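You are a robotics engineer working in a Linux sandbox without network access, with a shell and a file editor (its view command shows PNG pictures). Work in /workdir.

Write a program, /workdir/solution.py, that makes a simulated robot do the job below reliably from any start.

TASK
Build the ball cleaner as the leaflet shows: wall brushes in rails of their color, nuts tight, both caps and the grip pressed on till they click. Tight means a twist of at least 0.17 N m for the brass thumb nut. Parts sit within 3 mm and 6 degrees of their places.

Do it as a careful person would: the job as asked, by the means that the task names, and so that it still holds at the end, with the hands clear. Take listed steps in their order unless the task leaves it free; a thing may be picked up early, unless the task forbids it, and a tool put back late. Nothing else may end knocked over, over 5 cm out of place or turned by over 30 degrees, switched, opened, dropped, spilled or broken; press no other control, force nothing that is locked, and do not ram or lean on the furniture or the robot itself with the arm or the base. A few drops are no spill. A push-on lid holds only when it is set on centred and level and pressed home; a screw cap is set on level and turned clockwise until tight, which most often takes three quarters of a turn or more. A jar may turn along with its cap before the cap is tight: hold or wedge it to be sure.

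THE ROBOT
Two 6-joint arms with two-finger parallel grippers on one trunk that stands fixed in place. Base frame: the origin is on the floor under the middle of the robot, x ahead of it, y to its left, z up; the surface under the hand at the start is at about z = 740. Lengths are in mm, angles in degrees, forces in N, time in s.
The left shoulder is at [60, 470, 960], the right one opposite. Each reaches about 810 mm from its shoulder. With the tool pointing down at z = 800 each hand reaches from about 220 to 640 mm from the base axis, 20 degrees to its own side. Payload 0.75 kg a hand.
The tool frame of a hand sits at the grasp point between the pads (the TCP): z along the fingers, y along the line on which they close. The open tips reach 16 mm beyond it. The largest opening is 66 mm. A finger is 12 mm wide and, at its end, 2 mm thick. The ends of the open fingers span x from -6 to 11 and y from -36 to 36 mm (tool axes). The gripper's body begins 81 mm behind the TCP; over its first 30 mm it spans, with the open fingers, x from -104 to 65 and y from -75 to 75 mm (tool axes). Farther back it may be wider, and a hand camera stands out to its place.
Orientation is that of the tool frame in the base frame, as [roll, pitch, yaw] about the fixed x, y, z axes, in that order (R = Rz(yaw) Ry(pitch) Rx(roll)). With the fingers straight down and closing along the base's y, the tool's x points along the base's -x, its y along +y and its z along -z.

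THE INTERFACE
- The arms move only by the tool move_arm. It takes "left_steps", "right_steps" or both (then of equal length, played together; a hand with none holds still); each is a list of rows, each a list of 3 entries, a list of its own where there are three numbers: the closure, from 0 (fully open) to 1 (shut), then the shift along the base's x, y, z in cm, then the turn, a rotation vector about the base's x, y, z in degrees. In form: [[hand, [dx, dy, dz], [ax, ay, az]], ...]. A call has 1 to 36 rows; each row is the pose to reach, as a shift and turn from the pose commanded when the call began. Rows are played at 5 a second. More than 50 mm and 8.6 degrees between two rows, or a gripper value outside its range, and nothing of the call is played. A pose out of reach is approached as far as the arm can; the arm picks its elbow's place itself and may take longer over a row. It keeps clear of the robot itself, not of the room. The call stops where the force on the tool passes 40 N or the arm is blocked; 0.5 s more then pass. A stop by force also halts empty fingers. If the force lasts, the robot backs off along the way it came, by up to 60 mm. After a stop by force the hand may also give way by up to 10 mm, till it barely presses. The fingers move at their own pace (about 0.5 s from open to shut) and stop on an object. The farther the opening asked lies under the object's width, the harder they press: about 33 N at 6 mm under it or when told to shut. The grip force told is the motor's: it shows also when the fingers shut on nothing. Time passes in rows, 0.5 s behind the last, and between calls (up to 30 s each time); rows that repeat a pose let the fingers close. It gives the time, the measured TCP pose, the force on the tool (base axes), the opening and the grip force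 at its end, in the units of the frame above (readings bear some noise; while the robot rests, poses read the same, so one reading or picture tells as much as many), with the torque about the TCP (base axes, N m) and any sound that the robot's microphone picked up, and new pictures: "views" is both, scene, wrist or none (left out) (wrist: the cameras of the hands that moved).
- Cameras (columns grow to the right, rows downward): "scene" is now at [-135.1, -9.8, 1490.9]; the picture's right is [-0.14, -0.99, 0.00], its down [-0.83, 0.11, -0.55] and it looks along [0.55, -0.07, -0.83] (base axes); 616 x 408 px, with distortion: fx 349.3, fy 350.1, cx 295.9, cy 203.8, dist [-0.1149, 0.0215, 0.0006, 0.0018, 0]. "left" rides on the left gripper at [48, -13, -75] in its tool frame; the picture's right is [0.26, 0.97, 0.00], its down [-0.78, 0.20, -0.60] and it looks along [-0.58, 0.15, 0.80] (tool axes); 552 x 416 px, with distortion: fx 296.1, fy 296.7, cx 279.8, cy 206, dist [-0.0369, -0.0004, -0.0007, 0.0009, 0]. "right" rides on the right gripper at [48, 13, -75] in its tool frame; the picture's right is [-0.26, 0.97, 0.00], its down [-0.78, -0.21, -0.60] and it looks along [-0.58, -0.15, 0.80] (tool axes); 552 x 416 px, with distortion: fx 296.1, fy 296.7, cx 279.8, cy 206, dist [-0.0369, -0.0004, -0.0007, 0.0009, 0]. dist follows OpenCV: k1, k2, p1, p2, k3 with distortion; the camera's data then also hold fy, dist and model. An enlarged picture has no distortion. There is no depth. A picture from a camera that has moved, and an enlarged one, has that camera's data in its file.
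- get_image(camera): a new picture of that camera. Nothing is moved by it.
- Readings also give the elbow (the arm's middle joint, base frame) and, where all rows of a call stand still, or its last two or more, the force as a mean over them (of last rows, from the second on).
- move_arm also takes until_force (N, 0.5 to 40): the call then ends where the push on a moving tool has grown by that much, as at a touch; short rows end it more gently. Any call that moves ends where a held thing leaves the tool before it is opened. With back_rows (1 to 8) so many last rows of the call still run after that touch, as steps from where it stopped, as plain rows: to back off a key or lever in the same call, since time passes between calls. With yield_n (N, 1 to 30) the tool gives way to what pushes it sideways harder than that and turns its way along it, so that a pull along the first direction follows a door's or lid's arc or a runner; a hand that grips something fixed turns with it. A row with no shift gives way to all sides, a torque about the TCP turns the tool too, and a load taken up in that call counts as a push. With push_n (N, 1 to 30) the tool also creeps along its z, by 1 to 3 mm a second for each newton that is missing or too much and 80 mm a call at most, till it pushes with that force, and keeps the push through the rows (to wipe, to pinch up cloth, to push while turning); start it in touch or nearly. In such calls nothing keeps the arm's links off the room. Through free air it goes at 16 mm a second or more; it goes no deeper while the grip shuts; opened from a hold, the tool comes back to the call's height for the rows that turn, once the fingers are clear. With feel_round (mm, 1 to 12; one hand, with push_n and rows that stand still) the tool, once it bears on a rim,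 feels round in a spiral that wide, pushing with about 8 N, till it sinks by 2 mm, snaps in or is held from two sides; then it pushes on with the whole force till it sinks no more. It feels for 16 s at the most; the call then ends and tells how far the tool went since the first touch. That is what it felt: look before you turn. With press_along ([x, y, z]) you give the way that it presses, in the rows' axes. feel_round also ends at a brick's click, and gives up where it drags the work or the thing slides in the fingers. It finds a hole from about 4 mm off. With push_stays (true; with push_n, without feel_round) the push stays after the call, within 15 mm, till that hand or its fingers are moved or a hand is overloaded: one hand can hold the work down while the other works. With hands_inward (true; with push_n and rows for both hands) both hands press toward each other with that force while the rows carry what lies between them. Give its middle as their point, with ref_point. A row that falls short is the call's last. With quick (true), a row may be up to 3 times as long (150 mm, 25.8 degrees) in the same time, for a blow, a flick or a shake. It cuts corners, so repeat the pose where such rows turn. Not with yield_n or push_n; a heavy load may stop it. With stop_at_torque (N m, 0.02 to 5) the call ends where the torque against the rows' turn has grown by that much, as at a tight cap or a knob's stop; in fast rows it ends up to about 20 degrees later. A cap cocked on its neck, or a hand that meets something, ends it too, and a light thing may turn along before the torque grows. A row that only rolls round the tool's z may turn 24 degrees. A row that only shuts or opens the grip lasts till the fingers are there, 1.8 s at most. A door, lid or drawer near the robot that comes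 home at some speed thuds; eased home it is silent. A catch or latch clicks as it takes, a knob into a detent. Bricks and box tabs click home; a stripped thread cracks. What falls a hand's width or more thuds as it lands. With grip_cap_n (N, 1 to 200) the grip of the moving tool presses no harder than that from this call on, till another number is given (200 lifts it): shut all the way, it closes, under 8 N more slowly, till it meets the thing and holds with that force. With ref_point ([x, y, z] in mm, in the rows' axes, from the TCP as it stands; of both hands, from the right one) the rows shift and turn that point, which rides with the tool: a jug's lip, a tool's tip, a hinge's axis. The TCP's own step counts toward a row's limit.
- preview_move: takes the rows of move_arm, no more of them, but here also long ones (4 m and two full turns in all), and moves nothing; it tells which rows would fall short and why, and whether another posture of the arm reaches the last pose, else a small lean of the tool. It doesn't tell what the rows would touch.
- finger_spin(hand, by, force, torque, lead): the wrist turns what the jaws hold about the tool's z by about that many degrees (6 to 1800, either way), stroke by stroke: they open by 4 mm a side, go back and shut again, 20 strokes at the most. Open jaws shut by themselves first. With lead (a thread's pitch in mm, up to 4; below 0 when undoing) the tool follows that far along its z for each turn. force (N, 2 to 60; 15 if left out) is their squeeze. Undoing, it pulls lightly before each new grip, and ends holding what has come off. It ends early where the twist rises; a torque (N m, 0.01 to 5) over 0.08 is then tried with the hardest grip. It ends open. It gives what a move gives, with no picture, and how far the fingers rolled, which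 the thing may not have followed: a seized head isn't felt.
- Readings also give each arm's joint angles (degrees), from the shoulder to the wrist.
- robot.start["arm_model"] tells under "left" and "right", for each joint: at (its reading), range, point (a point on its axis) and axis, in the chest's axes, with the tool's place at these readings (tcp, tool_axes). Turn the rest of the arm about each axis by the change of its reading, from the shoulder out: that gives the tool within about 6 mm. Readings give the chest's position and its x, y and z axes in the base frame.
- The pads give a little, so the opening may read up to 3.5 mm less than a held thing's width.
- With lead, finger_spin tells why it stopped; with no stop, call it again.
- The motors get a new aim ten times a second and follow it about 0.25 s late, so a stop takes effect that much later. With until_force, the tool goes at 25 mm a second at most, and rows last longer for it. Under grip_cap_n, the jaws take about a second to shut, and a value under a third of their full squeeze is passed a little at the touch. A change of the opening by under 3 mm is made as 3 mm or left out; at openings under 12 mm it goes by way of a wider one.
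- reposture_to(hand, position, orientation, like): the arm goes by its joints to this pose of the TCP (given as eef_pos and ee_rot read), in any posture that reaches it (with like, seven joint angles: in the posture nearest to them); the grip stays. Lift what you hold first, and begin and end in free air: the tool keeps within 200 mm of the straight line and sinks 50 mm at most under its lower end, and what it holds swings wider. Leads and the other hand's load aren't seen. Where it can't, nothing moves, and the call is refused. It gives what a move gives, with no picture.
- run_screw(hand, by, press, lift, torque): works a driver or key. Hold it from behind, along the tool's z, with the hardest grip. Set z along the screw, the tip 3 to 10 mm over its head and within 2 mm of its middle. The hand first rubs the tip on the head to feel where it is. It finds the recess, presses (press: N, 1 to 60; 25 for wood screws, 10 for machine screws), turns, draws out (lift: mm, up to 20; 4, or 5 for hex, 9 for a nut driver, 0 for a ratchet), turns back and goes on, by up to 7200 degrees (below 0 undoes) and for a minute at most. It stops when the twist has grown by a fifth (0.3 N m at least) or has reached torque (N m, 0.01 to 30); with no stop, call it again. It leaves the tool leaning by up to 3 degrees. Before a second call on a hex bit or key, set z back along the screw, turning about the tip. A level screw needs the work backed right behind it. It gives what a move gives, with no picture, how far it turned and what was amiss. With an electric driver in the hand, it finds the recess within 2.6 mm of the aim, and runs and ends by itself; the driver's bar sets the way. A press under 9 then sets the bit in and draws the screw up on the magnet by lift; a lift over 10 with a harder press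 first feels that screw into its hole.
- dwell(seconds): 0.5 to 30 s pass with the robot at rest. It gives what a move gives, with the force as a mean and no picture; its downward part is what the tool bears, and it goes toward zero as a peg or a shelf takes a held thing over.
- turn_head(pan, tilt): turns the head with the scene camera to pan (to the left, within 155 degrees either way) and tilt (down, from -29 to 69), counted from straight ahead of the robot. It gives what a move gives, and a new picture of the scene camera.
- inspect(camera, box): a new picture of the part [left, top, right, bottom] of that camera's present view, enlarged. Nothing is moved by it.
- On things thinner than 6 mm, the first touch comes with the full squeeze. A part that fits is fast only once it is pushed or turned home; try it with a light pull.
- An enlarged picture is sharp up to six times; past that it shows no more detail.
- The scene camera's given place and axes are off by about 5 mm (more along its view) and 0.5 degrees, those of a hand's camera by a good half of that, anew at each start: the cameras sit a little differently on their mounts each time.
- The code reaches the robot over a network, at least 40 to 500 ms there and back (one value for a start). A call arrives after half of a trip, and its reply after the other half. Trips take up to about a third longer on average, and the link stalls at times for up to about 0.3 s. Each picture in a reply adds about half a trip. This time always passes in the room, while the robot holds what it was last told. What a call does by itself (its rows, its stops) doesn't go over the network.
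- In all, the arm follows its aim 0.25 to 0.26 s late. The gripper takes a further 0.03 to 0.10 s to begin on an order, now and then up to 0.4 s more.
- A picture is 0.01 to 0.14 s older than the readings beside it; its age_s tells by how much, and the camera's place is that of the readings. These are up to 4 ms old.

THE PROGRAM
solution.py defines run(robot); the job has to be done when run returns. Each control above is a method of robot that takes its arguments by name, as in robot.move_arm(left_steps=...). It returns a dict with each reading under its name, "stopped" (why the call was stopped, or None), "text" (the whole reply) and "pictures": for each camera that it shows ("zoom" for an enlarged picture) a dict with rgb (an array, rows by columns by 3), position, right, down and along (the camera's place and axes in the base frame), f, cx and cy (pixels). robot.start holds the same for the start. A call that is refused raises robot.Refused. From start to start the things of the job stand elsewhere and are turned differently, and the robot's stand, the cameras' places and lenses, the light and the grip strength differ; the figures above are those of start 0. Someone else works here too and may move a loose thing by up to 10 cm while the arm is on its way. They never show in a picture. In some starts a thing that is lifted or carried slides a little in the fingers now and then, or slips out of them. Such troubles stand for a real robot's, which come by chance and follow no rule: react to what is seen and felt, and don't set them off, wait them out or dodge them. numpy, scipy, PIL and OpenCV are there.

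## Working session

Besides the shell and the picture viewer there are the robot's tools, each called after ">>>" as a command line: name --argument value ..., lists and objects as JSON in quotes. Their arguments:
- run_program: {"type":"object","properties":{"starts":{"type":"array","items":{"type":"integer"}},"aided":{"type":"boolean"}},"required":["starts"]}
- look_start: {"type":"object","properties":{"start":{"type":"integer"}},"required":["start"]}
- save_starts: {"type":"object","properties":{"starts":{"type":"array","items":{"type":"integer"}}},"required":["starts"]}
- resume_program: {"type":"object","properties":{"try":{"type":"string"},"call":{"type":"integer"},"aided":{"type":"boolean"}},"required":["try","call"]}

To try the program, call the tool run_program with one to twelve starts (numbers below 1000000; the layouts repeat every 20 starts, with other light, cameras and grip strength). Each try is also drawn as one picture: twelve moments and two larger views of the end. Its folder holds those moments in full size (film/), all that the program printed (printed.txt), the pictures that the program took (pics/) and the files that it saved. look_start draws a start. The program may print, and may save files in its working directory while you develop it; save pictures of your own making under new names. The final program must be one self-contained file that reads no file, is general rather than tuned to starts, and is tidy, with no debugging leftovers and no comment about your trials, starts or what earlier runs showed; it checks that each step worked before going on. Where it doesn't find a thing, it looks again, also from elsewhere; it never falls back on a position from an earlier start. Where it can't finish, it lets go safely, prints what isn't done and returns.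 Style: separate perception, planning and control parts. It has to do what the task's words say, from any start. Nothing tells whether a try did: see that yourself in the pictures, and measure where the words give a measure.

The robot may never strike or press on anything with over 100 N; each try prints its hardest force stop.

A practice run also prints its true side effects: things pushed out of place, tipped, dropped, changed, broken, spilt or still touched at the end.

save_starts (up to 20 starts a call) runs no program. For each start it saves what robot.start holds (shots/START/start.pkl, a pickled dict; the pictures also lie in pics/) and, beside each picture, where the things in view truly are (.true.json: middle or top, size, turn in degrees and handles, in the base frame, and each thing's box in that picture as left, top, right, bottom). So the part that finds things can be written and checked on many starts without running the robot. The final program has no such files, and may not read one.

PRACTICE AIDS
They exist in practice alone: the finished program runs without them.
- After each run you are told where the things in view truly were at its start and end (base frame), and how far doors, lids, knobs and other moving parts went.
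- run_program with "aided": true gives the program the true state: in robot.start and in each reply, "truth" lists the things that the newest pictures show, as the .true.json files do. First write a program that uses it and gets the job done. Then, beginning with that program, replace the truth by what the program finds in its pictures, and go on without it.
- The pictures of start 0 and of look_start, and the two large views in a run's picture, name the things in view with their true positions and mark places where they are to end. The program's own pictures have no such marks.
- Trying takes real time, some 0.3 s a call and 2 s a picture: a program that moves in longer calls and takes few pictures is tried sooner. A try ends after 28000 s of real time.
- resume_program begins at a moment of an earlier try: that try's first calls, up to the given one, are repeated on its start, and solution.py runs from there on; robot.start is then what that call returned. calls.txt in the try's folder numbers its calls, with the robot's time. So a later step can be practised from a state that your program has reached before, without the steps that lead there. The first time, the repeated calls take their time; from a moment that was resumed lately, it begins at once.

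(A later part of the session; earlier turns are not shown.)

```bash
cd /workdir && cat src/c_vision.py src/d_belief.py
```

```text
# =============================================================================
# Perception: fitting the models to pictures
# =============================================================================

Fit = namedtuple("Fit", "pose cov share count")
OVEREXPOSED = 246


class Picture:
    """One picture with its lens, the camera's pose as read, and its edges."""

    def __init__(self, data):
        self.rgb = np.asarray(data["rgb"])
        self.focal = np.array([data["f"], data.get("fy") or data["f"]])
        self.centre = np.array([data["cx"], data["cy"]])
        self.dist = np.zeros(5) if data.get("dist") is None else np.asarray(data["dist"], float)
        axes = np.column_stack([data["right"], data["down"], data["along"]])
        self.read = pose(data["position"], Rotation.from_matrix(axes).as_matrix())
        self.size = np.array(self.rgb.shape[1::-1])
        self.smooth = cv2.GaussianBlur(self.rgb.astype(np.float32), (0, 0), 0.7)
        tones = 40 * np.log(self.smooth + 40)
        slopes = [cv2.Sobel(tones, cv2.CV_32F, *axis, scale=0.125) for axis in ((1, 0), (0, 1))]
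        self.tensor = [(slopes[a] * slopes[b]).sum(2) for a, b in ((0, 0), (0, 1), (1, 1))]
        self.grain = max(0.25, float(np.sqrt(np.percentile((self.tensor[0] + self.tensor[2])[::3, ::3], 50))))
        self._likeness = {}

    def project(self, points):
        x, y = (points[:, :2] / np.maximum(points[:, 2:], 1)).T
        k1, k2, p1, p2, _ = self.dist
        r2 = np.minimum(x * x + y * y, 3.0)
        gain = 1 + r2 * (k1 + r2 * k2)
        bent = np.c_[x * gain + 2 * p1 * x * y + p2 * (r2 + 2 * x * x),
                     y * gain + 2 * p2 * x * y + p1 * (r2 + 2 * y * y)]
        return bent * self.focal + self.centre

    def shows(self, points, margin=3):
        pixels = self.project(points)
        return (points[:, 2] > 20) & np.all((pixels > margin) & (pixels < self.size - 1 - margin), axis=1)

    @cached_property
    def gaps(self):
        """For eight edge directions, each pixel's distance from the nearest such edge."""
        xx, xy, yy = (cv2.GaussianBlur(part, (0, 0), 0.8) for part in self.tensor)
        strength = np.sqrt(np.hypot(xx - yy, 2 * xy))
        angle = 0.5 * np.arctan2(2 * xy, xx - yy)
        slopes = [(100 * strength * f(angle)).astype(np.int16) for f in (np.cos, np.sin)]
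        limit = 100 * (0.5 + 1.5 * self.grain)
        edges = cv2.Canny(*slopes, 0.7 * limit, limit, L2gradient=True) > 0
        marks = [edges & (np.abs(wrap(np.degrees(angle) - 22.5 * k, 180)) < 20) for k in range(8)]
        return np.stack([cv2.distanceTransform((~mark).astype(np.uint8), cv2.DIST_L2, 3) for mark in marks])

    def indices(self, points):
        """Rows and columns of the pixels in which points of any array shape lie."""
        pixels = np.clip(self.project(points.reshape(-1, 3)) + 0.5, 0, self.size - 1).astype(int)
        return pixels[:, 1].reshape(points.shape[:-1]), pixels[:, 0].reshape(points.shape[:-1])

    def likeness(self, name, white):
        """How much each pixel looks like a colour, from 0 to 1; an overexposed channel may stand for a brighter one."""
        if name not in self._likeness:
            colour, balanced = COLOURS[name], (self.smooth + 1) / white.astype(np.float32)
            tint, clipped = np.float32(colour.tint), self.smooth > OVEREXPOSED
            level = np.where(clipped, np.float32(1.4), balanced / tint).min(2, keepdims=True)
            balanced = np.maximum(balanced, level * tint)
            brightness = balanced.mean(2)
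            off = np.square(balanced / brightness[..., None] - tint).sum(2) / colour.slack ** 2
            beyond = (brightness - np.clip(brightness, colour.dark, colour.bright)) / 0.07
            self._likeness[name] = np.exp(-off ** 2 - beyond ** 2)
        return self._likeness[name]

    def colour_share(self, points, colours, white):
        """How well points, along the last axis of an array, show their colours."""
        rows, columns = self.indices(points)
        return np.mean([self.likeness(name, white)[rows[..., i], columns[..., i]]
                        for i, name in enumerate(colours)], axis=0)

    def edges_across(self, pixels, normals, reach):
        """Offsets and weights of the five strongest edges on a line across each pixel."""
        steps = np.arange(-reach - 2, reach + 3, dtype=np.float32)
        tones = 0
        for side in (-1.5, 0, 1.5):
            origins = pixels + side * normals[:, ::-1] * (1, -1)
            xs, ys = ((origins[:, k, None] + normals[:, k, None] * steps).astype(np.float32) for k in (0, 1))
            tones = tones + cv2.remap(self.smooth, xs, ys, cv2.INTER_LINEAR, borderMode=cv2.BORDER_REPLICATE)
        tones = tones * 40 / (tones.mean(1, keepdims=True) + 120)
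        slope = np.linalg.norm(tones[:, 2:] - tones[:, :-2], axis=2) / 2
        before, here, after = slope[:, :-2], slope[:, 1:-1], slope[:, 2:]
        peaks = np.where((here > before) & (here >= after), here, 0)
        offsets = steps[2:-2] + 0.5 * (before - after) / np.minimum(before - 2 * here + after, -1e-6)
        best = np.argsort(-peaks, axis=1)[:, :5]
        peaks = np.maximum(np.take_along_axis(peaks, best, 1) - self.grain, 0) ** 2
        weights = peaks / (peaks + (0.4 + self.grain) ** 2) * (peaks / (peaks[:, :1] + 1e-9)) ** 0.15
        return np.where(peaks > 0, np.take_along_axis(offsets, best, 1), 99), weights


class Outline:
    """The edge points of a rigid group of models that a camera sees.

    `members` are (model, pose in the group) and `blockers` are (model, pose in the camera's frame).
    """

    def __init__(self, picture, members, placed, blockers=(), limit=700):
        self.picture = picture
        eye = inverse(placed)[:3, 3]
        found = []
        for model, where in members:
            points, tangents, beside = model.edges(apply(inverse(where), eye))
            found.append((apply(where, points), tangents @ where[:3, :3].T, apply(where, beside)))
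        points, tangents, beside = (np.vstack(column) for column in zip(*found))
        seen = np.flatnonzero(picture.shows(apply(placed, points)))
        seen = seen[thinned(len(seen), 2 * limit)]
        hiding = [member for member in members if isinstance(member[0], Model)]
        for model, where in hiding + [(model, inverse(placed) @ at) for model, at in blockers]:
            if len(seen):
                local = inverse(where)
                seen = seen[~model.hides(apply(local, beside[seen]), apply(local, eye))]
        seen = seen[thinned(len(seen), limit)]
        self.points, self.tangents = points[seen], tangents[seen]

    def __len__(self):
        return len(self.points)

    def view(self, placed):
        """Pixels, edge normals, and the pixels' motion for each unit of twist."""
        spots = apply(placed, self.points)
        pixels = self.picture.project(spots)
        by_shift = np.stack([self.picture.project(spots + 0.01 * axis) - pixels
                             for axis in placed[:3, :3].T], axis=2) / 0.01
        by_turn = np.radians(np.cross(self.points[:, None], by_shift))
        runs = np.einsum("nij,nj->ni", by_shift, self.tangents)
        normals = runs[:, ::-1] * (1, -1) / (np.linalg.norm(runs, axis=1, keepdims=True) + 1e-9)
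        return pixels, normals, np.concatenate([by_shift, by_turn], axis=2)


def thinned(count, limit):
    """Indices of at most `limit` of `count` things, spread over all of them."""
    return np.sort(np.random.default_rng(0).permutation(count)[:limit])


def sector(normals):
    return np.round(np.degrees(np.arctan2(normals[:, 1], normals[:, 0])) / 22.5).astype(int) % 8


def sweep(picture, white, model, rest, turns, spots, step):
    """Tries a resting model at many spots and turns of its ground, all in the camera's frame.

    Returns the likely poses of the ground, the best first.
    """
    middle, tried = spots.mean(0), []
    slack = 1.5 + step * picture.focal[0] / middle[2]
    for rotation in turns:
        ground = pose(middle, rotation)
        points, colours = model.surface(inverse(ground @ rest)[:3, 3], 40)
        points = apply(rest, points) @ rotation.T
        rough = picture.colour_share(spots[:, None] + points[:8], colours[:8], white)
        likely = spots[np.argsort(-rough)[:max(60, len(spots) // 12)]]
        outline = Outline(picture, [(model, rest)], ground, limit=90)
        if len(outline):
            pixels = picture.indices(likely[:, None] + outline.points @ rotation.T)
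            gaps = picture.gaps[(sector(outline.view(ground)[1]), *pixels)]
            scores = picture.colour_share(likely[:, None] + points, colours, white) \
                + np.maximum(1 - gaps / slack, 0).mean(1)
            tried += [(scores[i], pose(likely[i], rotation)) for i in np.argsort(-scores)[:30]]
    return [ground for score, ground in sorted(tried, key=lambda entry: -entry[0]) if score > 0.6]


def colour_fit(picture, white, model, placed):
    """How well a model's colours show on it, and how well just beside it, where they should not."""
    eye = inverse(placed)[:3, 3]
    points, colours = model.surface(eye, 240)
    steps = np.cross(points - eye, np.random.default_rng(0).standard_normal(points.shape))
    beside = points + max(6, model.size / 25) * steps / np.linalg.norm(steps, axis=1, keepdims=True)
    free = np.flatnonzero(~model.trace(np.tile(eye, (len(points), 1)), 2 * beside - eye).any(1))
    return (picture.colour_share(apply(placed, points), colours, white),
            picture.colour_share(apply(placed, beside[free]), [colours[i] for i in free], white) if len(free) else 0)


def search(outline, placed, cov, keep=4):
    """Draws poses from the prior and returns the few whose edges lie nearest to the picture's."""
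    picture, random = outline.picture, np.random.default_rng(0)
    pixels, normals, motion = (part[thinned(len(outline), 200)] for part in outline.view(placed))
    root = np.linalg.cholesky(cov)
    motion = (motion @ root).astype(np.float32)
    scatter = np.sqrt(np.square(motion).sum((1, 2)).mean())
    direction = sector(normals)

    def cost(draws, slack):
        spots = pixels[:, :, None] + motion @ draws.T.astype(np.float32) + 0.5
        xs, ys = (np.clip(spots[:, k].astype(int), 0, picture.size[k] - 1) for k in (0, 1))
        gaps = np.minimum(picture.gaps[direction[:, None], ys, xs] / slack, 1)
        return gaps.mean(0) + 0.004 * np.square(draws).sum(1)

    def distinct(draws, costs, count, apart):
        order = np.argsort(costs)[:400]
        draws, shifts = draws[order], motion[::10] @ draws[order].T
        free, chosen = np.ones(len(draws), bool), []
        while free.any() and len(chosen) < count:
            chosen.append(np.argmax(free))
            free &= np.sqrt(np.square(shifts - shifts[..., chosen[-1], None]).sum(1).mean(0)) > apart
        return draws[chosen]

    draws = 1.3 * random.standard_normal((2500, 6))
    draws[0] = 0
    slack = max(3.0, 0.35 * scatter)
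    seeds = distinct(draws, cost(draws, slack), 10, 0.7 * slack)
    stiffness = np.einsum("nij,nik->jk", motion, motion) / len(motion)
    while True:
        step = np.linalg.cholesky(np.linalg.inv(stiffness / (0.3 * slack) ** 2 + 4 * np.eye(6)))
        slack = max(2.5, 0.75 * slack)
        draws = seeds[:, None] + random.standard_normal((len(seeds), 80, 6)) @ step.T
        draws[:, 0] = seeds
        costs = cost(draws.reshape(-1, 6), slack).reshape(len(seeds), -1)
        seeds = draws[np.arange(len(seeds)), costs.argmin(1)]
        if slack == 2.5:
            return [root @ seed for seed in distinct(seeds, costs.min(1), keep, 2.0)]


def refine(outline, prior, cov, twist, windows=(2.5, 1.8, 1.2, 0.9)):
    """Pulls the outline onto the nearest edges; returns the twist, its information and the support."""
    stiffness = np.linalg.inv(cov)
    for window in windows:
        pixels, normals, motion = outline.view(prior @ twist_pose(twist))
        offsets, strengths = outline.picture.edges_across(pixels, normals, int(3 * window) + 1)
        rows = np.einsum("ni,nij->nj", normals, motion)
        worth = min(1.0, 60 / len(outline)) / 0.6 ** 2
        change = np.zeros(6)
        for _ in range(4):
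            nearness = strengths * np.exp(-0.5 * np.square((offsets - (rows @ change)[:, None]) / window))
            weights = worth * nearness / (nearness.sum(1, keepdims=True) + 0.15)
            information = rows.T @ (rows * weights.sum(1, keepdims=True))
            pull = rows.T @ (weights * offsets).sum(1)
            change = np.linalg.solve(information + stiffness, pull - stiffness @ twist)
        twist = twist + change
    return twist, information, float(nearness.max(1).mean())


def fit(picture, members, prior, cov, blockers=()):
    """The pose of a group of models in the camera's frame, from a prior with its covariance.

    The result's share tells how much of the outline lies on edges of the picture.
    """
    outline = Outline(picture, members, prior, blockers)
    if len(outline) < 12:
        return Fit(prior, cov, 0.0, len(outline))
    stiffness = np.linalg.inv(cov)
    tries = [refine(outline, prior, cov, seed) for seed in [np.zeros(6)] + search(outline, prior, cov)]
    twist = max(tries, key=lambda found: found[2] - 0.004 * found[0] @ stiffness @ found[0])[0]
    outline = Outline(picture, members, prior @ twist_pose(twist), blockers)
    if len(outline) < 12:
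        return Fit(prior, cov, 0.0, len(outline))
    twist, information, share = refine(outline, prior, cov, twist, (1.8, 1.2, 0.9, 0.9))
    return Fit(prior @ twist_pose(twist), np.linalg.inv(information + stiffness), share, len(outline))


# =============================================================================
# Perception: what is believed about all poses, with their errors
# =============================================================================


class Belief:
    """One Kalman filter over the errors of the arms, the cameras and the things."""

    def __init__(self):
        self.cov = np.zeros((0, 0))
        self.owners = []

    def add(self, owner, cov):
        slot = slice(len(self.cov), len(self.cov) + len(cov))
        self.cov = block_diag(self.cov, cov)
        self.owners.append(owner)
        return slot

    def redefine(self, slot, rows, cov=0):
        """Makes some errors a mix of the present ones, plus new noise."""
        change = np.eye(len(self.cov))
        change[slot] = rows
        self.cov = change @ self.cov @ change.T
        self.cov[slot, slot] += cov

    def learn(self, rows, before, shift, after):
        """Takes in that a mix of errors with covariance `before` is `shift`, with covariance `after`."""
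        gain = self.cov @ rows.T @ np.linalg.inv(before)
        self.cov -= gain @ (before - after) @ gain.T
        self.cov = (self.cov + self.cov.T) / 2
        change = gain @ shift
        for owner in self.owners:
            owner.correct(change[owner.slot])


class Frame:
    """A frame that rides on another one; the belief holds the error of its pose there."""

    def __init__(self, belief, parent, local, cov):
        self.belief, self.parent, self.local = belief, parent, local
        self.slot = belief.add(self, cov)

    @property
    def pose(self):
        return self.parent.pose @ self.local if self.parent else self.local

    def rows(self):
        """How the belief's errors move this frame, in its own axes."""
        rows = np.zeros((6, len(self.belief.cov)))
        rows[:, self.slot] = np.eye(6)
        return rows + adjoint(inverse(self.local)) @ self.parent.rows() if self.parent else rows

    def correct(self, change):
        self.local = self.local @ twist_pose(change)

    def seen_from(self, other):
        """Its pose in another frame, and how the belief's errors change that."""
        local = inverse(other.pose) @ self.pose
        return local, self.rows() - adjoint(inverse(local)) @ other.rows()

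    def ride_on(self, parent):
        self.local, rows = self.seen_from(parent)
        self.parent = parent
        self.belief.redefine(self.slot, rows)

    def shift(self, offset):
        """Moves the frame by an offset in its own axes, and its errors with it."""
        self.local = self.local @ offset
        self.belief.redefine(self.slot, adjoint(inverse(offset)) @ np.eye(len(self.belief.cov))[self.slot])

    def put(self, parent, local, cov):
        """Forgets what was known of it."""
        self.parent, self.local = parent, local
        self.belief.redefine(self.slot, 0, cov)

    def loosen(self, cov):
        self.belief.cov[self.slot, self.slot] += cov

    def constrain(self, mixes, shifts, sigmas):
        """Takes in that some mixes of its own twist have the given values, within `sigmas`."""
        rows = np.zeros((len(mixes), len(self.belief.cov)))
        rows[:, self.slot] = mixes
        before = rows @ self.belief.cov @ rows.T + spread(*sigmas)
        self.belief.learn(rows, before, np.asarray(shifts, float), 0 * before)


class Thing(Frame):
    """A part, a board or the tub; it has no parent as long as it is not found.

    `doubt` is the covariance of how it may shift unnoticed, `grasp` tells how it was last held,
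    `fast` whether it is screwed or pressed on, and `misses` where a hand has looked for it in vain.
    """

    def __init__(self, belief, name):
        super().__init__(belief, None, np.eye(4), np.eye(6))
        self.name = name
        self.period, self.share, self.model = KINDS[name]
        self.size = self.model.size
        self.doubt, self.grasp, self.fast, self.misses = None, None, False, []

    @property
    def root(self):
        """The lowest thing of the stack that it stands in."""
        return self.parent.root if isinstance(self.parent, Thing) else self

    @property
    def corners(self):
        return apply(self.pose, np.where(CUBE > 0, self.model.high, self.model.low))

    @property
    def top(self):
        return apply(self.pose, self.model.hull)[:, 2].max()

    def lose(self):
        """Takes it to be missing; its pose then tells where it was last."""
        self.put(None, self.pose, np.eye(6))

    def miss(self):
        """Notes that a hand did not find it where it was believed to be."""
        if not self.fast:
            self.misses.append(self.pose)
            self.lose()

    def rides_on(self, frame):
        return self.parent is frame or isinstance(self.parent, Thing) and self.parent.rides_on(frame)


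class Chain:
    """The kinematics of one arm, as the robot gives them."""

    JOINTS = [0, 1, 3, 4, 5, 6]

    def __init__(self, model, chest):
        self.rest, self.limits = (np.array(model[key])[self.JOINTS] for key in ("at", "range"))
        self.points = apply(chest, np.array(model["point"])[self.JOINTS])
        self.axes = np.array(model["axis"])[self.JOINTS] @ chest[:3, :3].T
        self.axes /= np.linalg.norm(self.axes, axis=1, keepdims=True)
        tool_axes = Rotation.from_matrix(np.transpose(model["tool_axes"])).as_matrix()
        self.tool = chest @ pose(model["tcp"], tool_axes)

    def links(self, joints):
        """The tool's pose, and a point on each joint's axis with its direction."""
        moved, points, axes = np.eye(4), [], []
        for point, axis, angle in zip(self.points, self.axes, joints - self.rest):
            points.append(apply(moved, point))
            axes.append(moved[:3, :3] @ axis)
            rotation = turn(axis * angle)
            moved = moved @ pose(point - rotation @ point, rotation)
        return moved @ self.tool, np.array(points), np.array(axes)

    def forward(self, joints):
        """The tool's pose, and its twist in its own axes for a degree of each joint."""
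        tool, points, axes = self.links(joints)
        shifts = np.radians(np.cross(axes, tool[:3, 3] - points))
        return tool, np.hstack([shifts @ tool[:3, :3], axes @ tool[:3, :3]]).T

    def levers(self, joints):
        """The lever with which the hand's weight turns each joint."""
        tool, points, axes = self.links(joints)
        return -np.cross(axes, apply(tool, (0, 0, -110)) - points)[:, 2]

    def guess(self, goal):
        """An elbow-up posture from which to solve for a pose."""
        def bearing(tool):
            away = apply(tool, (0, 0, -200)) - self.points[0]
            return np.degrees(np.arctan2(away[1], away[0]))

        swing = self.rest[0] + wrap(bearing(goal) - bearing(self.tool)) * self.axes[0, 2]
        joints = np.array([swing, 35, 90, 0, 55, 0])
        tool, motion = self.forward(joints)
        joints[5] = yaw_of(inverse(tool) @ goal) * motion[5, 5]
        return joints

    def solve(self, goal, joints):
        """Joint angles near `joints` that give this pose, or None."""
        joints, worth = np.array(joints, float), np.array([1, 1, 1, 3, 3, 3.0])
        for _ in range(40):
            tool, motion = self.forward(joints)
            miss, motion = worth * pose_twist(inverse(tool) @ goal), worth[:, None] * motion
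            if np.abs(miss).max() < 0.01:
                return joints
            step = np.linalg.solve(motion.T @ motion + 0.01 * np.eye(6), motion.T @ miss)
            joints += step * min(1, 25 / np.abs(step).max())
            joints[2] = max(joints[2], self.limits[2, 0])
        return None


class Linkage:
    """Where an arm's wrist truly is: its joint readings with errors that are learnt from pictures.

    Each joint has a fixed offset, a sag under its load, and a rest that drifts as the arm moves.
    """

    OFFSET = np.array([1.5, 1.5, 1.5, 2.5, 2.5, 2.5])
    SAG = np.array([0.01, 1.0, 1.0, 1.5, 1.5, 0.01])
    DRIFT = np.array([0.15, 0.15, 0.2, 0.35, 0.35, 0.35])

    def __init__(self, belief, chain, joints):
        self.belief, self.chain, self.joints = belief, chain, joints
        self.errors = np.zeros((3, 6))
        self.slot = belief.add(self, spread(*self.OFFSET, *self.SAG, *self.DRIFT))
        self._pose = None

    def shares(self, joints):
        """How much of each kind of error each joint shows in this posture."""
        return np.array([np.ones(6), self.chain.levers(joints) / (400, 400, 300, 100, 100, 100), np.ones(6)])

    def true_joints(self, joints):
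        return joints + (self.errors * self.shares(joints)).sum(0)

    @property
    def pose(self):
        if self._pose is None:
            self._pose = self.chain.links(self.true_joints(self.joints))[0]
        return self._pose

    def rows(self):
        motion = self.chain.forward(self.true_joints(self.joints))[1]
        rows = np.zeros((6, len(self.belief.cov)))
        rows[:, self.slot] = np.hstack([motion * share for share in self.shares(self.joints)])
        return rows

    def correct(self, change):
        self.errors += change.reshape(3, 6)
        self._pose = None

    def read(self, joints):
        kept = np.exp(-np.linalg.norm(joints - self.joints) / 60)
        drift = slice(self.slot.stop - 6, self.slot.stop)
        self.belief.redefine(drift, kept * np.eye(len(self.belief.cov))[drift],
                             (1 - kept ** 2) * spread(*self.DRIFT))
        self.errors[2] *= kept
        self.joints, self._pose = joints, None

    def solve(self, goal, guess):
        """The readings at which the wrist truly has this pose, or None."""
        true = self.chain.solve(goal, self.true_joints(guess))
        if true is None:
            return None
        joints = true
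        for _ in range(2):
            joints = joints + true - self.true_joints(joints)
        return joints
```

```bash
cd /workdir && cat src/e_scene.py
```

```text
# =============================================================================
# Perception: finding and following the things in pictures
# =============================================================================

Shot = namedtuple("Shot", "picture camera")
Area = namedtuple("Area", "middle half")
# How a thing lies on its patch of ground, and how far it may be off that.
Stance = namedtuple("Stance", "rest slack fallen")
Sighting = namedtuple("Sighting", "score ground stance shot")
TABLE_HEIGHT = 740.0
TABLE = Area((500, 0), (250, 560))
TILES = [Area((x, y), (148, 210)) for x in (292, 578) for y in (0, 390, -390)]
FINGERS_SHARE, ENOUGH_POINTS = 0.6, 25
# About this much of a board is hidden by the parts on it.
COVERED_SHARE = 0.15
# Each further survey is made with another pan and tilt of the head, and asks a lower score of a sighting.
SURVEYS = [(0, 46, 0.98), (14, 54, 0.92), (-14, 54, 0.88), (0, 38, 0.84)]
BASES = ("board", "tub")
BEARERS = (*BASES, "floor brush", "lid")
FALLEN_SLACK = spread(0, 0, 1.5, 4, 4, 0)


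def standing(shift, yaw):
    """Covariance of a thing that stands flat."""
    return spread(shift, shift, 0.15, 0.08, 0.08, yaw)


def laid_out(thing):
    """The stance in which a thing stands in the kit."""
    height = ON_PEGS.get(thing.name, 0)
    return Stance(upright(z=height), spread(0, 0, 4, 0.3, 0.3, 0) * bool(height), False)


def alike(first, second, distance, any_yaw=False):
    """Tells whether two poses are within a distance, and turned about the same way."""
    change = np.linalg.norm(first - second, axis=0)
    return change[3] < distance and change[2 * any_yaw:3].max() < 0.43


def grid(area, step):
    """Spots that cover an area."""
    axes = [np.arange(centre - reach, centre + reach + step / 2, step) for centre, reach in zip(*area)]
    return np.array(np.meshgrid(*axes)).reshape(2, -1).T


def on_table(area, step):
    return np.insert(grid(area, step), 2, TABLE_HEIGHT, axis=1)


def table_colour(shot):
    """The colour of the bare table in a picture, beside which all others are judged; it may lie past pure white."""
    spots = apply(inverse(shot.camera.pose), on_table(TABLE, 12))
    samples = shot.picture.smooth[shot.picture.indices(spots[shot.picture.shows(spots)])]
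    blueness = samples[:, 2] / samples.sum(1)
    pale = samples.sum(1) > 0.8 * np.median(samples.sum(1))
    white = np.median(samples[pale & (blueness >= np.percentile(blueness[pale], 65))], axis=0)
    return np.where(white > 253, 265, white)


class Scene:
    """The things on the table and the three cameras that see them."""

    def __init__(self, body, belief):
        self.body, self.belief = body, belief
        self.table = Frame(belief, None, upright(z=TABLE_HEIGHT), spread(0.01, 0.01, 2, 0.01, 0.01, 0.01))
        self.neck = Frame(belief, None, np.eye(4), np.eye(6))
        self.head = Frame(belief, self.neck, np.eye(4), spread(5, 5, 8, 0.5, 0.5, 0.5))
        self.kit = [Thing(belief, name) for name in KIT]
        self.tub = self.kit[KIT.index("tub")]
        self.overview, self.white, self.good_score = None, None, None

    @property
    def things(self):
        return [thing for thing in self.kit if thing.root.parent]

    @property
    def missing(self):
        return [thing for thing in self.kit if not thing.parent]

    def named(self, name):
        return [thing for thing in self.things if thing.name == name]

    def turning_with(self, thing):
        """What rides on the rotor, the topmost first, if a thing is the rotor or one of those."""
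        riders = [rider for rider in self.things for rotor in self.named("rotor") if rider.rides_on(rotor)]
        return sorted(riders, key=lambda rider: -rider.top) if thing.name == "rotor" or thing in riders else []

    def turn_head(self, pan, tilt):
        self.overview = Picture(self.body.call("turn_head", pan=pan, tilt=tilt)["pictures"]["scene"])
        self.neck.put(None, self.overview.read, spread(1, 1, 1, 0.15, 0.15, 0.15))
        self.white = table_colour(Shot(self.overview, self.head))

    def hand_shot(self, arm):
        reply = self.body.call("get_image", camera=arm.side)
        return Shot(Picture(reply["pictures"][arm.side]), arm.camera)

    def zoom(self, points, margin=15):
        """An enlarged scene picture that shows some points."""
        spots = apply(inverse(self.head.pose), points)
        pixels, size = self.overview.project(spots), self.overview.size
        half = np.ptp(pixels, axis=0) / 2 + margin * self.overview.focal / spots[:, 2].mean()
        half = size / 2 * np.clip(np.max(2 * half / size), 1 / 7, 1)
        middle = np.clip((pixels.min(0) + pixels.max(0)) / 2, half, size - half)
        box = np.r_[middle - half, middle + half].round().astype(int).tolist()
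        return Shot(Picture(self.body.call("inspect", camera="scene", box=box)["pictures"]["zoom"]), self.head)

    def blockers(self, shot, seen=()):
        """All that can hide the things `seen`, in the camera's frame."""
        lumps = [(thing.model, thing.pose) for thing in self.things if thing not in seen and thing.name != "board"]
        for arm in self.body.arms:
            lumps += [(lump, arm.tool.pose @ at) for lump, at in fingers(arm.width)]
            lumps += [] if shot.camera is arm.camera else arm.lumps()
        to_camera = inverse(shot.camera.pose)
        return [(lump, to_camera @ at) for lump, at in lumps + [(TRUNK, np.eye(4))]]

    def match(self, shot, frame, members, blockers, least, doubt=None):
        """Fits models that ride on a frame to a picture; learns from a fit with the `least` share and returns it.

        Where the frame fits clearly better once `doubt` is allowed for, it is taken to have shifted.
        """
        prior, rows = frame.seen_from(shot.camera)
        points = np.vstack([apply(at, model.points) for model, at in members])
        sight = np.r_[(points.min(0) + points.max(0)) / 2 - inverse(prior)[:3, 3], 0, 0, 0]
        sight *= 0.001 + 0.15 / np.linalg.norm(np.ptp(points, axis=0))
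        cov = rows @ self.belief.cov @ rows.T + spread(0.1, 0.1, 0.1, 0.1, 0.1, 0.1) + np.outer(sight, sight)
        found = fit(shot.picture, members, prior, cov, blockers)
        if doubt is not None and found.share < 0.8 and found.count >= ENOUGH_POINTS:
            shifted = fit(shot.picture, members, prior, cov + doubt, blockers)
            better = found.share + max(0.08, 8 / found.count)
            if shifted.share > max(better, least + 0.04) and shifted.count >= ENOUGH_POINTS:
                frame.loosen(doubt)
                found, cov = shifted, cov + doubt
        if found.share >= least:
            self.belief.learn(rows, cov, pose_twist(inverse(prior) @ found.pose), found.cov)
        return found

    def measure(self, shot, thing, doubt=None):
        """Measures a thing, and the tub or a board with what stands firmly on it.

        Tells whether it is there, or None if it is hidden.
        """
        group = [thing] + [other for other in self.things
                           if other.parent is thing and thing.parent is self.table and other.name != "rotor"]
        members = [(member.model, inverse(thing.pose) @ member.pose) for member in group]
        found = self.match(shot, thing, members, self.blockers(shot, group), thing.share,
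                           thing.doubt if doubt is None else doubt)
        return True if found.share >= thing.share else False if found.count >= ENOUGH_POINTS else None

    def calibrate(self, arm, picture):
        """Finds how a hand's camera sits, from its view of its own fingers."""
        found = self.match(Shot(picture, arm.camera), arm.tool, fingers(arm.width), (), FINGERS_SHARE)
        return found.share >= FINGERS_SHARE

    def realign(self, shot, thing):
        """Tells apart the turns at which a thing looks nearly the same; returns by how much it was mistaken."""
        turns, detail = LOOKALIKES[thing.name]
        placed, blockers = thing.seen_from(shot.camera)[0], self.blockers(shot, [thing])
        cov = spread(0.3, 0.3, 0.5, 0.2, 0.2, 1.5)
        best = max(turns, key=lambda yaw: fit(shot.picture, [(detail, np.eye(4))], placed @ upright(yaw=yaw), cov,
                                              blockers + [(thing.model, placed @ upright(yaw=yaw))]).share)
        thing.shift(upright(yaw=best))
        return best

    @property
    def bearers(self):
        """The things on which a fallen part may come to lie."""
        return [thing for thing in self.things if thing.name in BEARERS and tilt_of(thing.pose) < 10]

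    def support(self, spots, bearers):
        """The height of the table and of each of some things over each spot."""
        heights = [np.full(len(spots), self.table.pose[2, 3])]
        for bearer in bearers:
            local = apply(inverse(bearer.pose), np.insert(spots, 2, bearer.pose[2, 3], axis=1))
            heights.append(bearer.pose[2, 3] + bearer.model.top(local[:, :2]))
        return np.array(heights)

    def explained(self, shot, thing, placed):
        """Tells whether known things show where a thing would, at a pose in the camera's frame."""
        points = apply(placed, thing.model.surface(inverse(placed)[:3, 3], 60)[0])
        met = np.zeros(len(points), bool)
        for other in self.things:
            if (other.name == "board") == (thing.name == "board"):
                local = inverse(other.pose) @ shot.camera.pose
                ends = points * (1.008 if other.name in BEARERS else 2)
                met |= other.model.trace(np.tile(local[:3, 3], (len(points), 1)), apply(local, ends)).any(1)
        return met.mean() > 0.6

    def seeds(self, shot, white, thing, area, stance):
        """Yields the likely poses of the ground under a thing in some stance, with their covariance."""
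        to_camera, step = inverse(shot.camera.pose), max(3.0, thing.size / 45)
        spots = grid(area, step)
        bearers = [] if thing.name in BASES else self.bearers if stance.fallen else self.named("board")
        spots = apply(to_camera, np.c_[spots, self.support(spots, bearers).max(0)])
        spots = spots[shot.picture.shows(spots)]
        period = thing.period if abs(stance.rest[2, 2]) > 0.999 else 360
        yaw_step = max(6.0, np.degrees(3 * step / thing.size))
        turns = [to_camera[:3, :3] @ turn((0, 0, yaw)) for yaw in np.arange(0, period or 1, yaw_step)]
        cov = stance.slack + spread(step, step, 0.3, 0.3, 0.3, 0.6 * yaw_step if period else 0.01)
        tried = []
        for ground in sweep(shot.picture, white, thing.model, stance.rest, turns, spots, step) if len(spots) else ():
            if not any(alike(ground, other, thing.size / 4) for other in tried) \
                    and not self.explained(shot, thing, ground @ stance.rest):
                tried.append(ground)
                yield ground, cov

    def judge(self, shot, white, thing, stance, ground, cov):
        """Fits a thing to a picture from a guess, and scores how well its edges and colours show."""
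        blockers = self.blockers(shot, [other for other in self.things if not stance.fallen])
        for _ in range(2):
            found = fit(shot.picture, [(thing.model, stance.rest)], ground, cov, blockers)
            ground = found.pose
        inside, beside = colour_fit(shot.picture, white, thing.model, ground @ stance.rest)
        if thing.name in MIRRORING:
            inside = max(inside, min(0.85, 2 * inside))
        elif thing.name == "board":
            inside += COVERED_SHARE
        placed = shot.camera.pose @ ground
        score = found.share + 0.6 * inside - 0.5 * beside + 0.2 * (thing.name in BASES) \
            - 0.1 * sum(alike(placed @ stance.rest, miss, 6, not thing.period) for miss in thing.misses)
        plain = inside > 0.5 and found.share > thing.share and found.count >= ENOUGH_POINTS \
            and shot.picture.shows(apply(ground @ stance.rest, thing.model.hull)).mean() > 0.85 \
            and not self.explained(shot, thing, ground @ stance.rest)
        return Sighting(score if plain else score - 1, placed, stance, shot)

    def sightings(self, shot, thing, area, stances):
        """The poses in an area at which a picture seems to show a thing, the best first."""
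        white = self.white if shot.camera is self.head else table_colour(shot)
        found = [self.judge(shot, white, thing, stance, *seed)
                 for stance in stances for seed in islice(self.seeds(shot, white, thing, area, stance), 5)]
        return sorted(found, key=lambda sighting: -sighting.score)

    def accept(self, thing, sightings):
        """Takes a thing to lie at the best of some sightings if that is good; tells whether it is."""
        score, placed, stance, shot = max(sightings, key=lambda sighting: sighting.score, default=[0] * 4)
        if score < self.good_score:
            return False
        boards = [] if thing.name in BASES else self.named("board")
        index = self.support(placed[None, :2, 3], boards).argmax()
        parent = ([self.table] + boards)[index]
        local = inverse(parent.pose) @ placed
        if not stance.fallen:
            local = upright(*local[:2, 3], parent.model.high[2] if index else 0, yaw_of(local) if thing.period else 0)
        yaw = 4 if thing.period or stance.fallen else 0.01
        thing.put(parent, local @ stance.rest, carried(inverse(stance.rest), standing(12, yaw) + stance.slack))
        thing.doubt = carried(inverse(stance.rest), standing(4, yaw))
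        self.measure(shot, thing)
        return True

    def comb(self, views, things):
        """Looks for things that stand as they are laid out, in some shots with the area to search in each."""
        in_vain = set()
        for thing in things:
            if thing.name in in_vain or not self.accept(thing, [
                    found for shot, area in views for found in self.sightings(shot, thing, area, [laid_out(thing)])]):
                in_vain.add(thing.name)

    def hunt(self, thing, shot, area, hints):
        """Looks for a thing that may have fallen, in an area and at some poses; tells whether it is found.

        What the head sees is checked in close-ups.
        """
        stances = [laid_out(thing)] + [Stance(rest, FALLEN_SLACK, True) for rest in rests(thing.name)]
        found = self.sightings(shot, thing, area, stances)
        if shot.camera is self.head:
            reach, spots = 0.6 * thing.size * CUBE, []
            for sighting in found:
                if all(np.linalg.norm(sighting.ground[:3, 3] - spot) > 25 for spot in spots):
                    spots.append(sighting.ground[:3, 3])
            found = [close for spot in spots[:3]
                     for close in self.sightings(self.zoom(spot + reach), thing, Area(spot[:2], (15, 15)), stances)]
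            stance = Stance(np.eye(4), spread(1.5, 1.5, 5, 3, 3, 3), True)
            found += [self.judge(self.zoom(apply(hint, reach)), self.white, thing, stance,
                                 inverse(self.head.pose) @ hint, stance.slack) for hint in hints]
        return self.accept(thing, found)

    def review(self, base):
        """Takes a close look at the tub or a board, and at what is on it; what is gone is then missing."""
        shot = self.zoom(np.vstack([base.corners, base.corners + 50 * UP]), 5)
        if self.measure(shot, base) is False:
            shot = self.zoom(base.corners, 110)
            if not self.measure(shot, base, standing(45, 12)):
                base.lose()
        for thing in self.things:
            if thing.parent is base and base is not self.tub and self.measure(shot, thing) is False:
                thing.lose()
        return shot

    def survey(self, pan, tilt, good_score):
        """Checks from the head where the things are, and looks over the boards for those that are missing."""
        self.turn_head(pan, tilt)
        self.good_score = good_score
        self.comb([(Shot(self.overview, self.head), TABLE)], [base for base in self.missing if base.name in BASES])
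        for tub in self.named("tub"):
            self.review(tub)
        views = [(self.review(board), Area(board.pose[:2, 3], np.ptp(board.corners, axis=0)[:2] / 2))
                 for board in self.named("board")]
        self.comb(views, [thing for thing in self.missing if thing.grasp is None])
```

```bash
cd /workdir && cat src/ea_plan.py
```

```text
# =============================================================================
# Planning: where each part goes, and how it is held on the way
# =============================================================================


class Halt(Exception):
    """Something cannot be done; the text says what."""


class Mishap(Halt):
    """Something did not go as expected, and is worth another try."""


class Grasp:
    """How a part is held: the fingers close along the y of a frame on it, and lean about that.

    `flat` faces also fix its turn in the fingers. Dear grasps open less, to get into tight places.
    """

    def __init__(self, frame, lean, width, flat, cost):
        self.width, self.flat, self.cost = width, flat, cost
        self.frame, self.tool = frame, frame @ hand_pose((0, 0, 0), 0, lean)
        self.opening = min(OPEN, width + (18 if cost < 7.5 else 11)) if width else 0


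class Place(namedtuple("Place", "base seat entry leave rest")):
    """A seat on a base; a part meets it at the height `entry`, is brought down to `leave` and stays at `rest`."""

    @property
    def pose(self):
        return self.base.pose @ self.seat

    def offset_of(self, part):
        """How far a part is from the seat, along the axes of the base."""
        return (inverse(self.base.pose) @ part.pose - self.seat)[:3, 3]

    def tool_for(self, part, height, aside=(0, 0)):
        """The tool's pose that holds a part at a height over the seat."""
        return self.base.pose @ pose((*aside, height)) @ self.seat @ inverse(part.local)


TURNS = [upright(yaw=yaw) for yaw in range(0, 360, 20)]
USUAL_LEANS = (0, 10, 18, 26, 34, 42)
# A part that lies on its side or on its head is taken and turned up with any lean.
ANY_LEANS = range(-180, 180, 10)
SIDE_LEANS = (-90, -63, -50, -40, -25, 50, 63, 90)


def grasps(spots, width, flat=False, leans=USUAL_LEANS, best=0):
    """Grasps at spots that are given as (spot, yaw, cost)."""
    return [Grasp(upright(*spot, yaw), lean, width, flat, cost + abs(lean - best) / 10)
            for spot, yaw, cost in spots for lean in leans]


def all_round(height, cost=0):
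    return [((0, 0, height), yaw, cost) for yaw in range(0, 360, 20)]


def end_grasps(spot, length, step):
    """Grasps across the length of a part that lies on its side."""
    return [Grasp(upright(*spot, yaw) @ pose(rotation=turn((side, 0, 0))), 0, length, True, 16)
            for yaw in range(10, 370, step) for side in (-90, 90)]


def round_grasps(height, width, fallen_height, length):
    """Grasps on a round part: the usual ones, and dearer ones for when it has fallen over."""
    return grasps(all_round(height), width) + grasps(all_round(fallen_height, 4), width, leans=ANY_LEANS) \
        + end_grasps((0, 0, length / 2), length, 20)


BRUSH_GRASPS = grasps([((-1, 0, 55), 0, 0), ((1, 0, 55), 180, 3)], 40, True, (-20, -10, *USUAL_LEANS), 18) \
    + grasps([((-3.5, 0, z), yaw, 6) for z in (54, 6) for yaw in (0, 180)], 40, True, ANY_LEANS[4:-3]) \
    + end_grasps((-3.5, 0, 30), 60, 10)
GRASPS = {
    "floor brush": grasps(all_round(20), 23),
    "red wall brush": BRUSH_GRASPS,
    "blue wall brush": BRUSH_GRASPS,
    "rotor": grasps(all_round(60), 12) + grasps(all_round(55, 4), 12, leans=SIDE_LEANS),
    "seal ring": grasps([((*polar(75, ear + side * 24), height), ear + side * 114, cost)
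                         for ear in (0, 110, -110) for side in (-1, 1) for height, cost in ((3, 0), (7, 4))], 9, True),
    "lid": grasps([((*PORT, 13), yaw, cost) for yaw, cost in ((30, 0), (-30, 0), (0, 1), (150, 2), (-150, 2))], 49),
    "nut": round_grasps(11, 25, 10, 17),
    "port cap": round_grasps(9, 58, 5, 13),
    "bushing": round_grasps(15, 30, 11, 19),
    "crank": grasps([((0, -16, 9), -90, 0), ((0, -16, 9), 90, 3)], 22.5, True)
    + grasps([((*CRANK_PIN, 25), yaw, 6) for yaw in (0, 180)], 8, leans=ANY_LEANS[4:-3]),
    "shaft cap": round_grasps(9, 20.6, 7, 15.5),
    "grip": round_grasps(22, 21.6, 22, 40),
}
# The wrist turns a nut about the tool's own axis.
SPIN_HEIGHT = 11.5
SPINS = grasps([((*polar(-PINCH[0], yaw), SPIN_HEIGHT), yaw, 0) for yaw in range(0, 360, 20)], 25, leans=(0,))
TUB_BY_WALL = grasps([((-74.5, 0, 68), yaw, cost) for yaw, cost in ((-90, 0), (90, 0.5))], 9, True, (15, 26, 34))
TUB_BY_POST = grasps([((0, 0, 44), yaw, 0) for yaw in (-90, 90)], 8, leans=(0, 10, 18))
TUB_BY_PORT = grasps([((*PORT, RIM + 18), yaw, 0) for yaw in range(0, 360, 30)], 49)
TUB_BY_CAP = grasps([((*PORT, RIM + 23), yaw, 0) for yaw in range(0, 360, 30)], 58)


def pokes(part):
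    """Ways to set shut fingertips on the top of a part."""
    return grasps(all_round(part.model.high[2] + TIP), 0, leans=(0, 10))


def swivels(grip):
    """Grasps in which the grip can tip along with the crank that it stands on."""
    return grasps([((0, 0, 22), side + off - yaw_of(grip.local), abs(off) / 5)
                   for side in (-90, 90) for off in (0, -20, 20)], 21.6, leans=(0, 10))


# A step sets a part on the first free seat of its base, and leaves it "loose", "pressed" or "screwed".
Step = namedtuple("Step", "part base seats entry leave finish")
LEAFLET = [
    Step("floor brush", "tub", [upright(z=FLOOR)], POST_TOP - FLOOR, 0, "loose"),
    *[Step(f"{colour} wall brush", "tub", [upright(*polar(62.75, angle), FLOOR, angle)
                                           for angle in RAILS if RAILS[angle] == colour], RAIL_TOP - FLOOR, 25, "loose")
      for colour in ("red", "blue", "red", "blue")],
    Step("rotor", "tub", [upright(z=40)], POST_TOP - 40, 0, "loose"),
    Step("seal ring", "tub", [upright(z=RIM)], STUD_TOP - RIM, 6, "loose"),
    Step("lid", "tub", [upright(z=RIM + 5)], STUD_TOP - RIM - 5, 1, "loose"),
    *[Step("nut", "tub", [upright(*at, RIM + 10) for at in STUDS], STUD_TOP - RIM - 10, 7, "screwed")] * 3,
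    Step("port cap", "lid", [upright(*PORT, 9)], 8, 1, "pressed"),
    Step("bushing", "lid", [upright(z=-1.5)], 46.5, 0, "loose"),
    Step("crank", "rotor", [upright(z=69)], 18.5, 0, "loose"),
    Step("grip", "crank", [upright(*CRANK_PIN, CRANK_TOP)], 25, 7, "pressed"),
    Step("shaft cap", "rotor", [upright(z=81)], 6.5, 2.5, "pressed"),
]
# Here both hands reach all of the tub from straight above.
WORKPLACE = upright(292, -35, 0, 6)
FAR = 80
BARE_TABLE = Area((385, 0), (100, 360))
SETBACK = 8
# A held part is first looked at this far over the entry of its seat.
HOVER = 32


def handy(tool):
    """Tells whether a hand points downward, with its fingers about level with each other and its body over the table."""
    return tool[2, 2] < -0.42 and abs(tool[2, 1]) < 0.35 and apply(tool, PALM_CORNERS)[:, 2].min() > TABLE_HEIGHT - 6


def style(thing, arm, grasp):
    """What matters of a hold: with a round thing, not the side from which it is taken."""
    return arm, grasp if thing.period else (grasp.width, *grasp.tool[2].round(2))


class Planner:
    """Chooses the arm, the grasp and the seat, within reach and clear of all things."""

    def __init__(self, arms, scene):
        self.arms, self.scene = arms, scene

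    def clear(self, tool, opening, but):
        """Tells whether the hand at a pose is free of the trunk, the table and all things but one."""
        lumps = [(lump, tool @ at) for lump, at in fingers(opening)] + [(lump, tool) for lump in PALM]
        corners = np.vstack([apply(at, lump.vertices) for lump, at in lumps])
        bearers = [bearer for bearer in self.scene.bearers if bearer.name in ("board", "lid") and bearer is not but]
        if TRUNK.meets(corners, 20) or np.any(corners[:, 2] < self.scene.support(corners[:, :2], bearers).max(0) - 2.5):
            return False
        points = np.vstack([np.zeros((0, 3))] + [apply(thing.pose, thing.model.points) for thing in self.scene.things
                                                 if thing is not but and thing.name != "board"])
        points = points[np.linalg.norm(points - tool[:3, 3], axis=1) < 180]
        return not any(lump.meets(apply(inverse(at), points), 1.5) for lump, at in lumps)

    def reaches(self, arm, tool):
        """Tells whether an arm reaches a pose with its wrist neither straight nor rolled to its end."""
        joints = arm.posture(tool) if arm.stretch(tool) < arm.REACH - 6 and arm.bend(tool) > 15 else None
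        return joints is not None and abs(joints[5]) < 165 and abs(joints[3]) < 100 and joints[4] > 10

    def workable(self, arm, tool, rise, opening, but):
        """Tells whether an arm can come straight down to a pose from some height."""
        return self.reaches(arm, lifted(tool, rise)) and self.reaches(arm, tool) and self.clear(tool, opening, but)

    def awkwardness(self, arm, tool):
        """A cost for turning the wrist far, for holding it straight, for reaching far and for earlier setbacks."""
        away = tool[:3, 3] - arm.shoulder
        twist = wrap(yaw_of(tool @ DOWN) - np.degrees(np.arctan2(away[1], away[0])))
        return (twist / 130) ** 2 + (22 / (arm.bend(tool) + 1)) ** 2 + (arm.stretch(tool) / 600) ** 4 \
            + SETBACK * sum(alike(tool, setback, 50) for setback in arm.setbacks)

    def holds(self, thing, where, choices):
        """Yields the workable styles of some grasps on a thing at a pose as (cost, arm, grasp), best first."""
        ranked = [(grasp.cost + self.awkwardness(arm, where @ grasp.tool), arm, grasp)
                  for grasp in choices if handy(where @ grasp.tool) for arm in self.arms]
        found = set()
        for cost, arm, grasp in sorted(ranked, key=lambda entry: entry[0]):
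            if style(thing, arm, grasp) not in found \
                    and self.workable(arm, where @ grasp.tool, 50, grasp.opening, thing):
                found.add(style(thing, arm, grasp))
                yield cost, arm, grasp

    def hold(self, thing, choices):
        """The best arm and grasp for a thing where it stands."""
        for _, arm, grasp in self.holds(thing, thing.pose, choices):
            return arm, grasp
        raise Mishap(f"no hand can reach the {thing.name}")

    def handles(self, distance):
        """The grasps by which the tub, with what is on it by now, is drawn over a distance."""
        riders = [thing.name for thing in self.scene.things if thing.rides_on(self.scene.tub)]
        if "lid" in riders:
            return TUB_BY_CAP if "port cap" in riders else TUB_BY_PORT
        return TUB_BY_WALL if riders or distance > FAR else TUB_BY_POST

    def delivery(self, arm, part, grasp, places, limit=np.inf):
        """The cost and the first of some places that suits a part that is held in some way, or None."""
        turned = [(rank, place._replace(seat=place.seat @ spin))
                  for rank, place in enumerate(places) for spin in TURNS[:1 if part.period else None]]
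        ranked = [(3 * rank + self.awkwardness(arm, place.pose @ grasp.tool), place)
                  for rank, place in turned if handy(place.pose @ grasp.tool)]
        for cost, place in sorted(ranked, key=lambda entry: entry[0]):
            tool = lifted(place.pose @ grasp.tool, place.leave)
            if cost < limit and self.workable(arm, tool, place.entry + HOVER - place.leave, grasp.width + 8, part):
                return cost, place
        return None

    def direct(self, part, places):
        """The best arm and grasp to take a part to one of some places, or None."""
        best, least = None, np.inf
        for cost, arm, grasp in self.holds(part, part.pose, GRASPS[part.name]):
            if cost >= least:
                break
            found = self.delivery(arm, part, grasp, places, least - cost)
            if found:
                best, least = (arm, grasp), cost + found[0]
        return best

    def seats(self, part, step):
        """The places of a step that no other part has taken."""
        bases = self.scene.named(step.base)
        if not bases:
            raise Mishap(f"the {step.base} is not in sight")
        rest = 0 if step.finish == "loose" else step.leave
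        places = [Place(bases[0], seat, step.entry, step.leave, rest) for seat in step.seats]
        return [place for place in places if not any(
            twin is not part and twin.parent is place.base and np.linalg.norm(place.offset_of(twin)[:2]) < 15
            for twin in self.scene.named(part.name))]

    def sitting_poses(self, part, step):
        """The poses that a part may have once it is set on one of its seats."""
        return [lifted(place.pose, height) for place in (self.seats(part, step) if self.scene.named(step.base) else ())
                for height in {0, place.leave}]

    def stops(self, part, poses):
        """Places all over the bare table with room for a hand and for a part in one of some poses."""
        spots = grid(BARE_TABLE, 40)
        size = np.abs(np.r_[part.model.low[:2], part.model.high[:2]]).max()
        for thing in self.scene.things:
            if thing is not part:
                local = apply(inverse(thing.pose), np.insert(spots, 2, thing.pose[2, 3], axis=1))
                outside = np.maximum(np.maximum(thing.model.low - local, local - thing.model.high), 0)
                spots = spots[np.linalg.norm(outside, axis=1) > size + (20 if thing.name == "board" else 45)]
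        apart = []
        for spot in sorted(spots, key=lambda spot: abs(spot[1] - WORKPLACE[1, 3])):
            if all(np.linalg.norm(spot - other) > 75 for other in apart):
                apart.append(spot)
        return [Place(self.scene.table, upright(*spot, 0, yaw) @ rest, 0, 0, 0) for rest in poses
                for spot in apart for yaw in range(0, 360, 45 if part.period or abs(rest[2, 2]) < 0.999 else 360)]

    def stages(self, part, places):
        """Yields the stops from which a part gets on to some places: in one move, then in two, and so on."""
        stops, choices = self.stops(part, rests(part.name)), GRASPS[part.name]
        styles = {style(part, arm, grasp): (arm, grasp) for arm in self.arms for grasp in choices}
        while places:
            onward = {key for key, (arm, grasp) in styles.items() if self.delivery(arm, part, grasp, places)}
            useful = [grasp for grasp in choices if any(style(part, arm, grasp) in onward for arm in self.arms)]
            places, farther = [], []
            for stop in stops:
                if any(style(part, *hold[1:]) in onward for hold in self.holds(part, stop.pose, useful)):
                    places.append(stop)
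                    yield stop
                else:
                    farther.append(stop)
            stops, styles = farther, {key: hold for key, hold in styles.items() if key not in onward}

    def detour(self, part, holds, places):
        """One of some arms and grasps, and a stop on the way to some places; with no places, any stop will do.

        A wall brush that gets nowhere from its back is stood on end, from where it tips onto its bristles.
        """
        on_end = self.stops(part, [np.eye(4)])
        stops = chain(self.stages(part, places), on_end, self.stages(part, on_end)) if places \
            else self.stops(part, rests(part.name))
        for stop in stops if holds else ():
            for arm, grasp in holds:
                found = self.delivery(arm, part, grasp, [stop], SETBACK)
                if found:
                    return arm, grasp, found[1]
        raise Mishap(f"no hand can bring the {part.name} to its place")

    def pick(self, part, step):
        """The arm and the grasp that take a part to its seat, or else to a stop on the way there."""
        places = self.seats(part, step)
        return self.direct(part, places) or self.detour(
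            part, [hold[1:] for hold in self.holds(part, part.pose, GRASPS[part.name])], places)[:2]

    def place(self, arm, part, places):
        """Where to bring a held part: to one of some places if its grasp will do, else to a stop."""
        found = self.delivery(arm, part, part.grasp, places)
        return found[1] if found else self.detour(part, [(arm, part.grasp)], places)[2]

    def seat_of(self, part, step):
        """The place of a step in which a part sits, or is as deep as it goes before it is made fast, or None."""
        for place in self.seats(part, step) if part.parent else ():
            off = inverse(place.pose) @ part.pose
            if np.linalg.norm(off[:2, 3]) < 2.7 and -4 < off[2, 3] < place.rest + (4.7 if place.rest else 2.7) \
                    and tilt_of(off) < 12 and (not part.period or abs(yaw_of(off)) < 5.5):
                return place
        return None

    def crank_error(self, crank):
        """By how much the crank points off its way in the leaflet."""
        return abs(yaw_of(inverse(self.scene.tub.pose) @ crank.pose))

    def lookouts(self, spots):
        """Yields for each of some spots an arm, the pose from which its camera looks down on it, and the spot."""
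        for spot in spots:
            arm = max(self.arms, key=lambda arm: arm.sign * spot[1])
            away = spot - arm.shoulder[:2]
            goals = [hand_pose((*spot, TABLE_HEIGHT), np.degrees(np.arctan2(away[1], away[0])), lean)
                     @ pose((25, 0, -190)) for lean in (0, 15, 30)]
            for goal in [goal for goal in goals if self.workable(arm, goal, 0, OPEN, None)][:1]:
                yield arm, goal, spot
```

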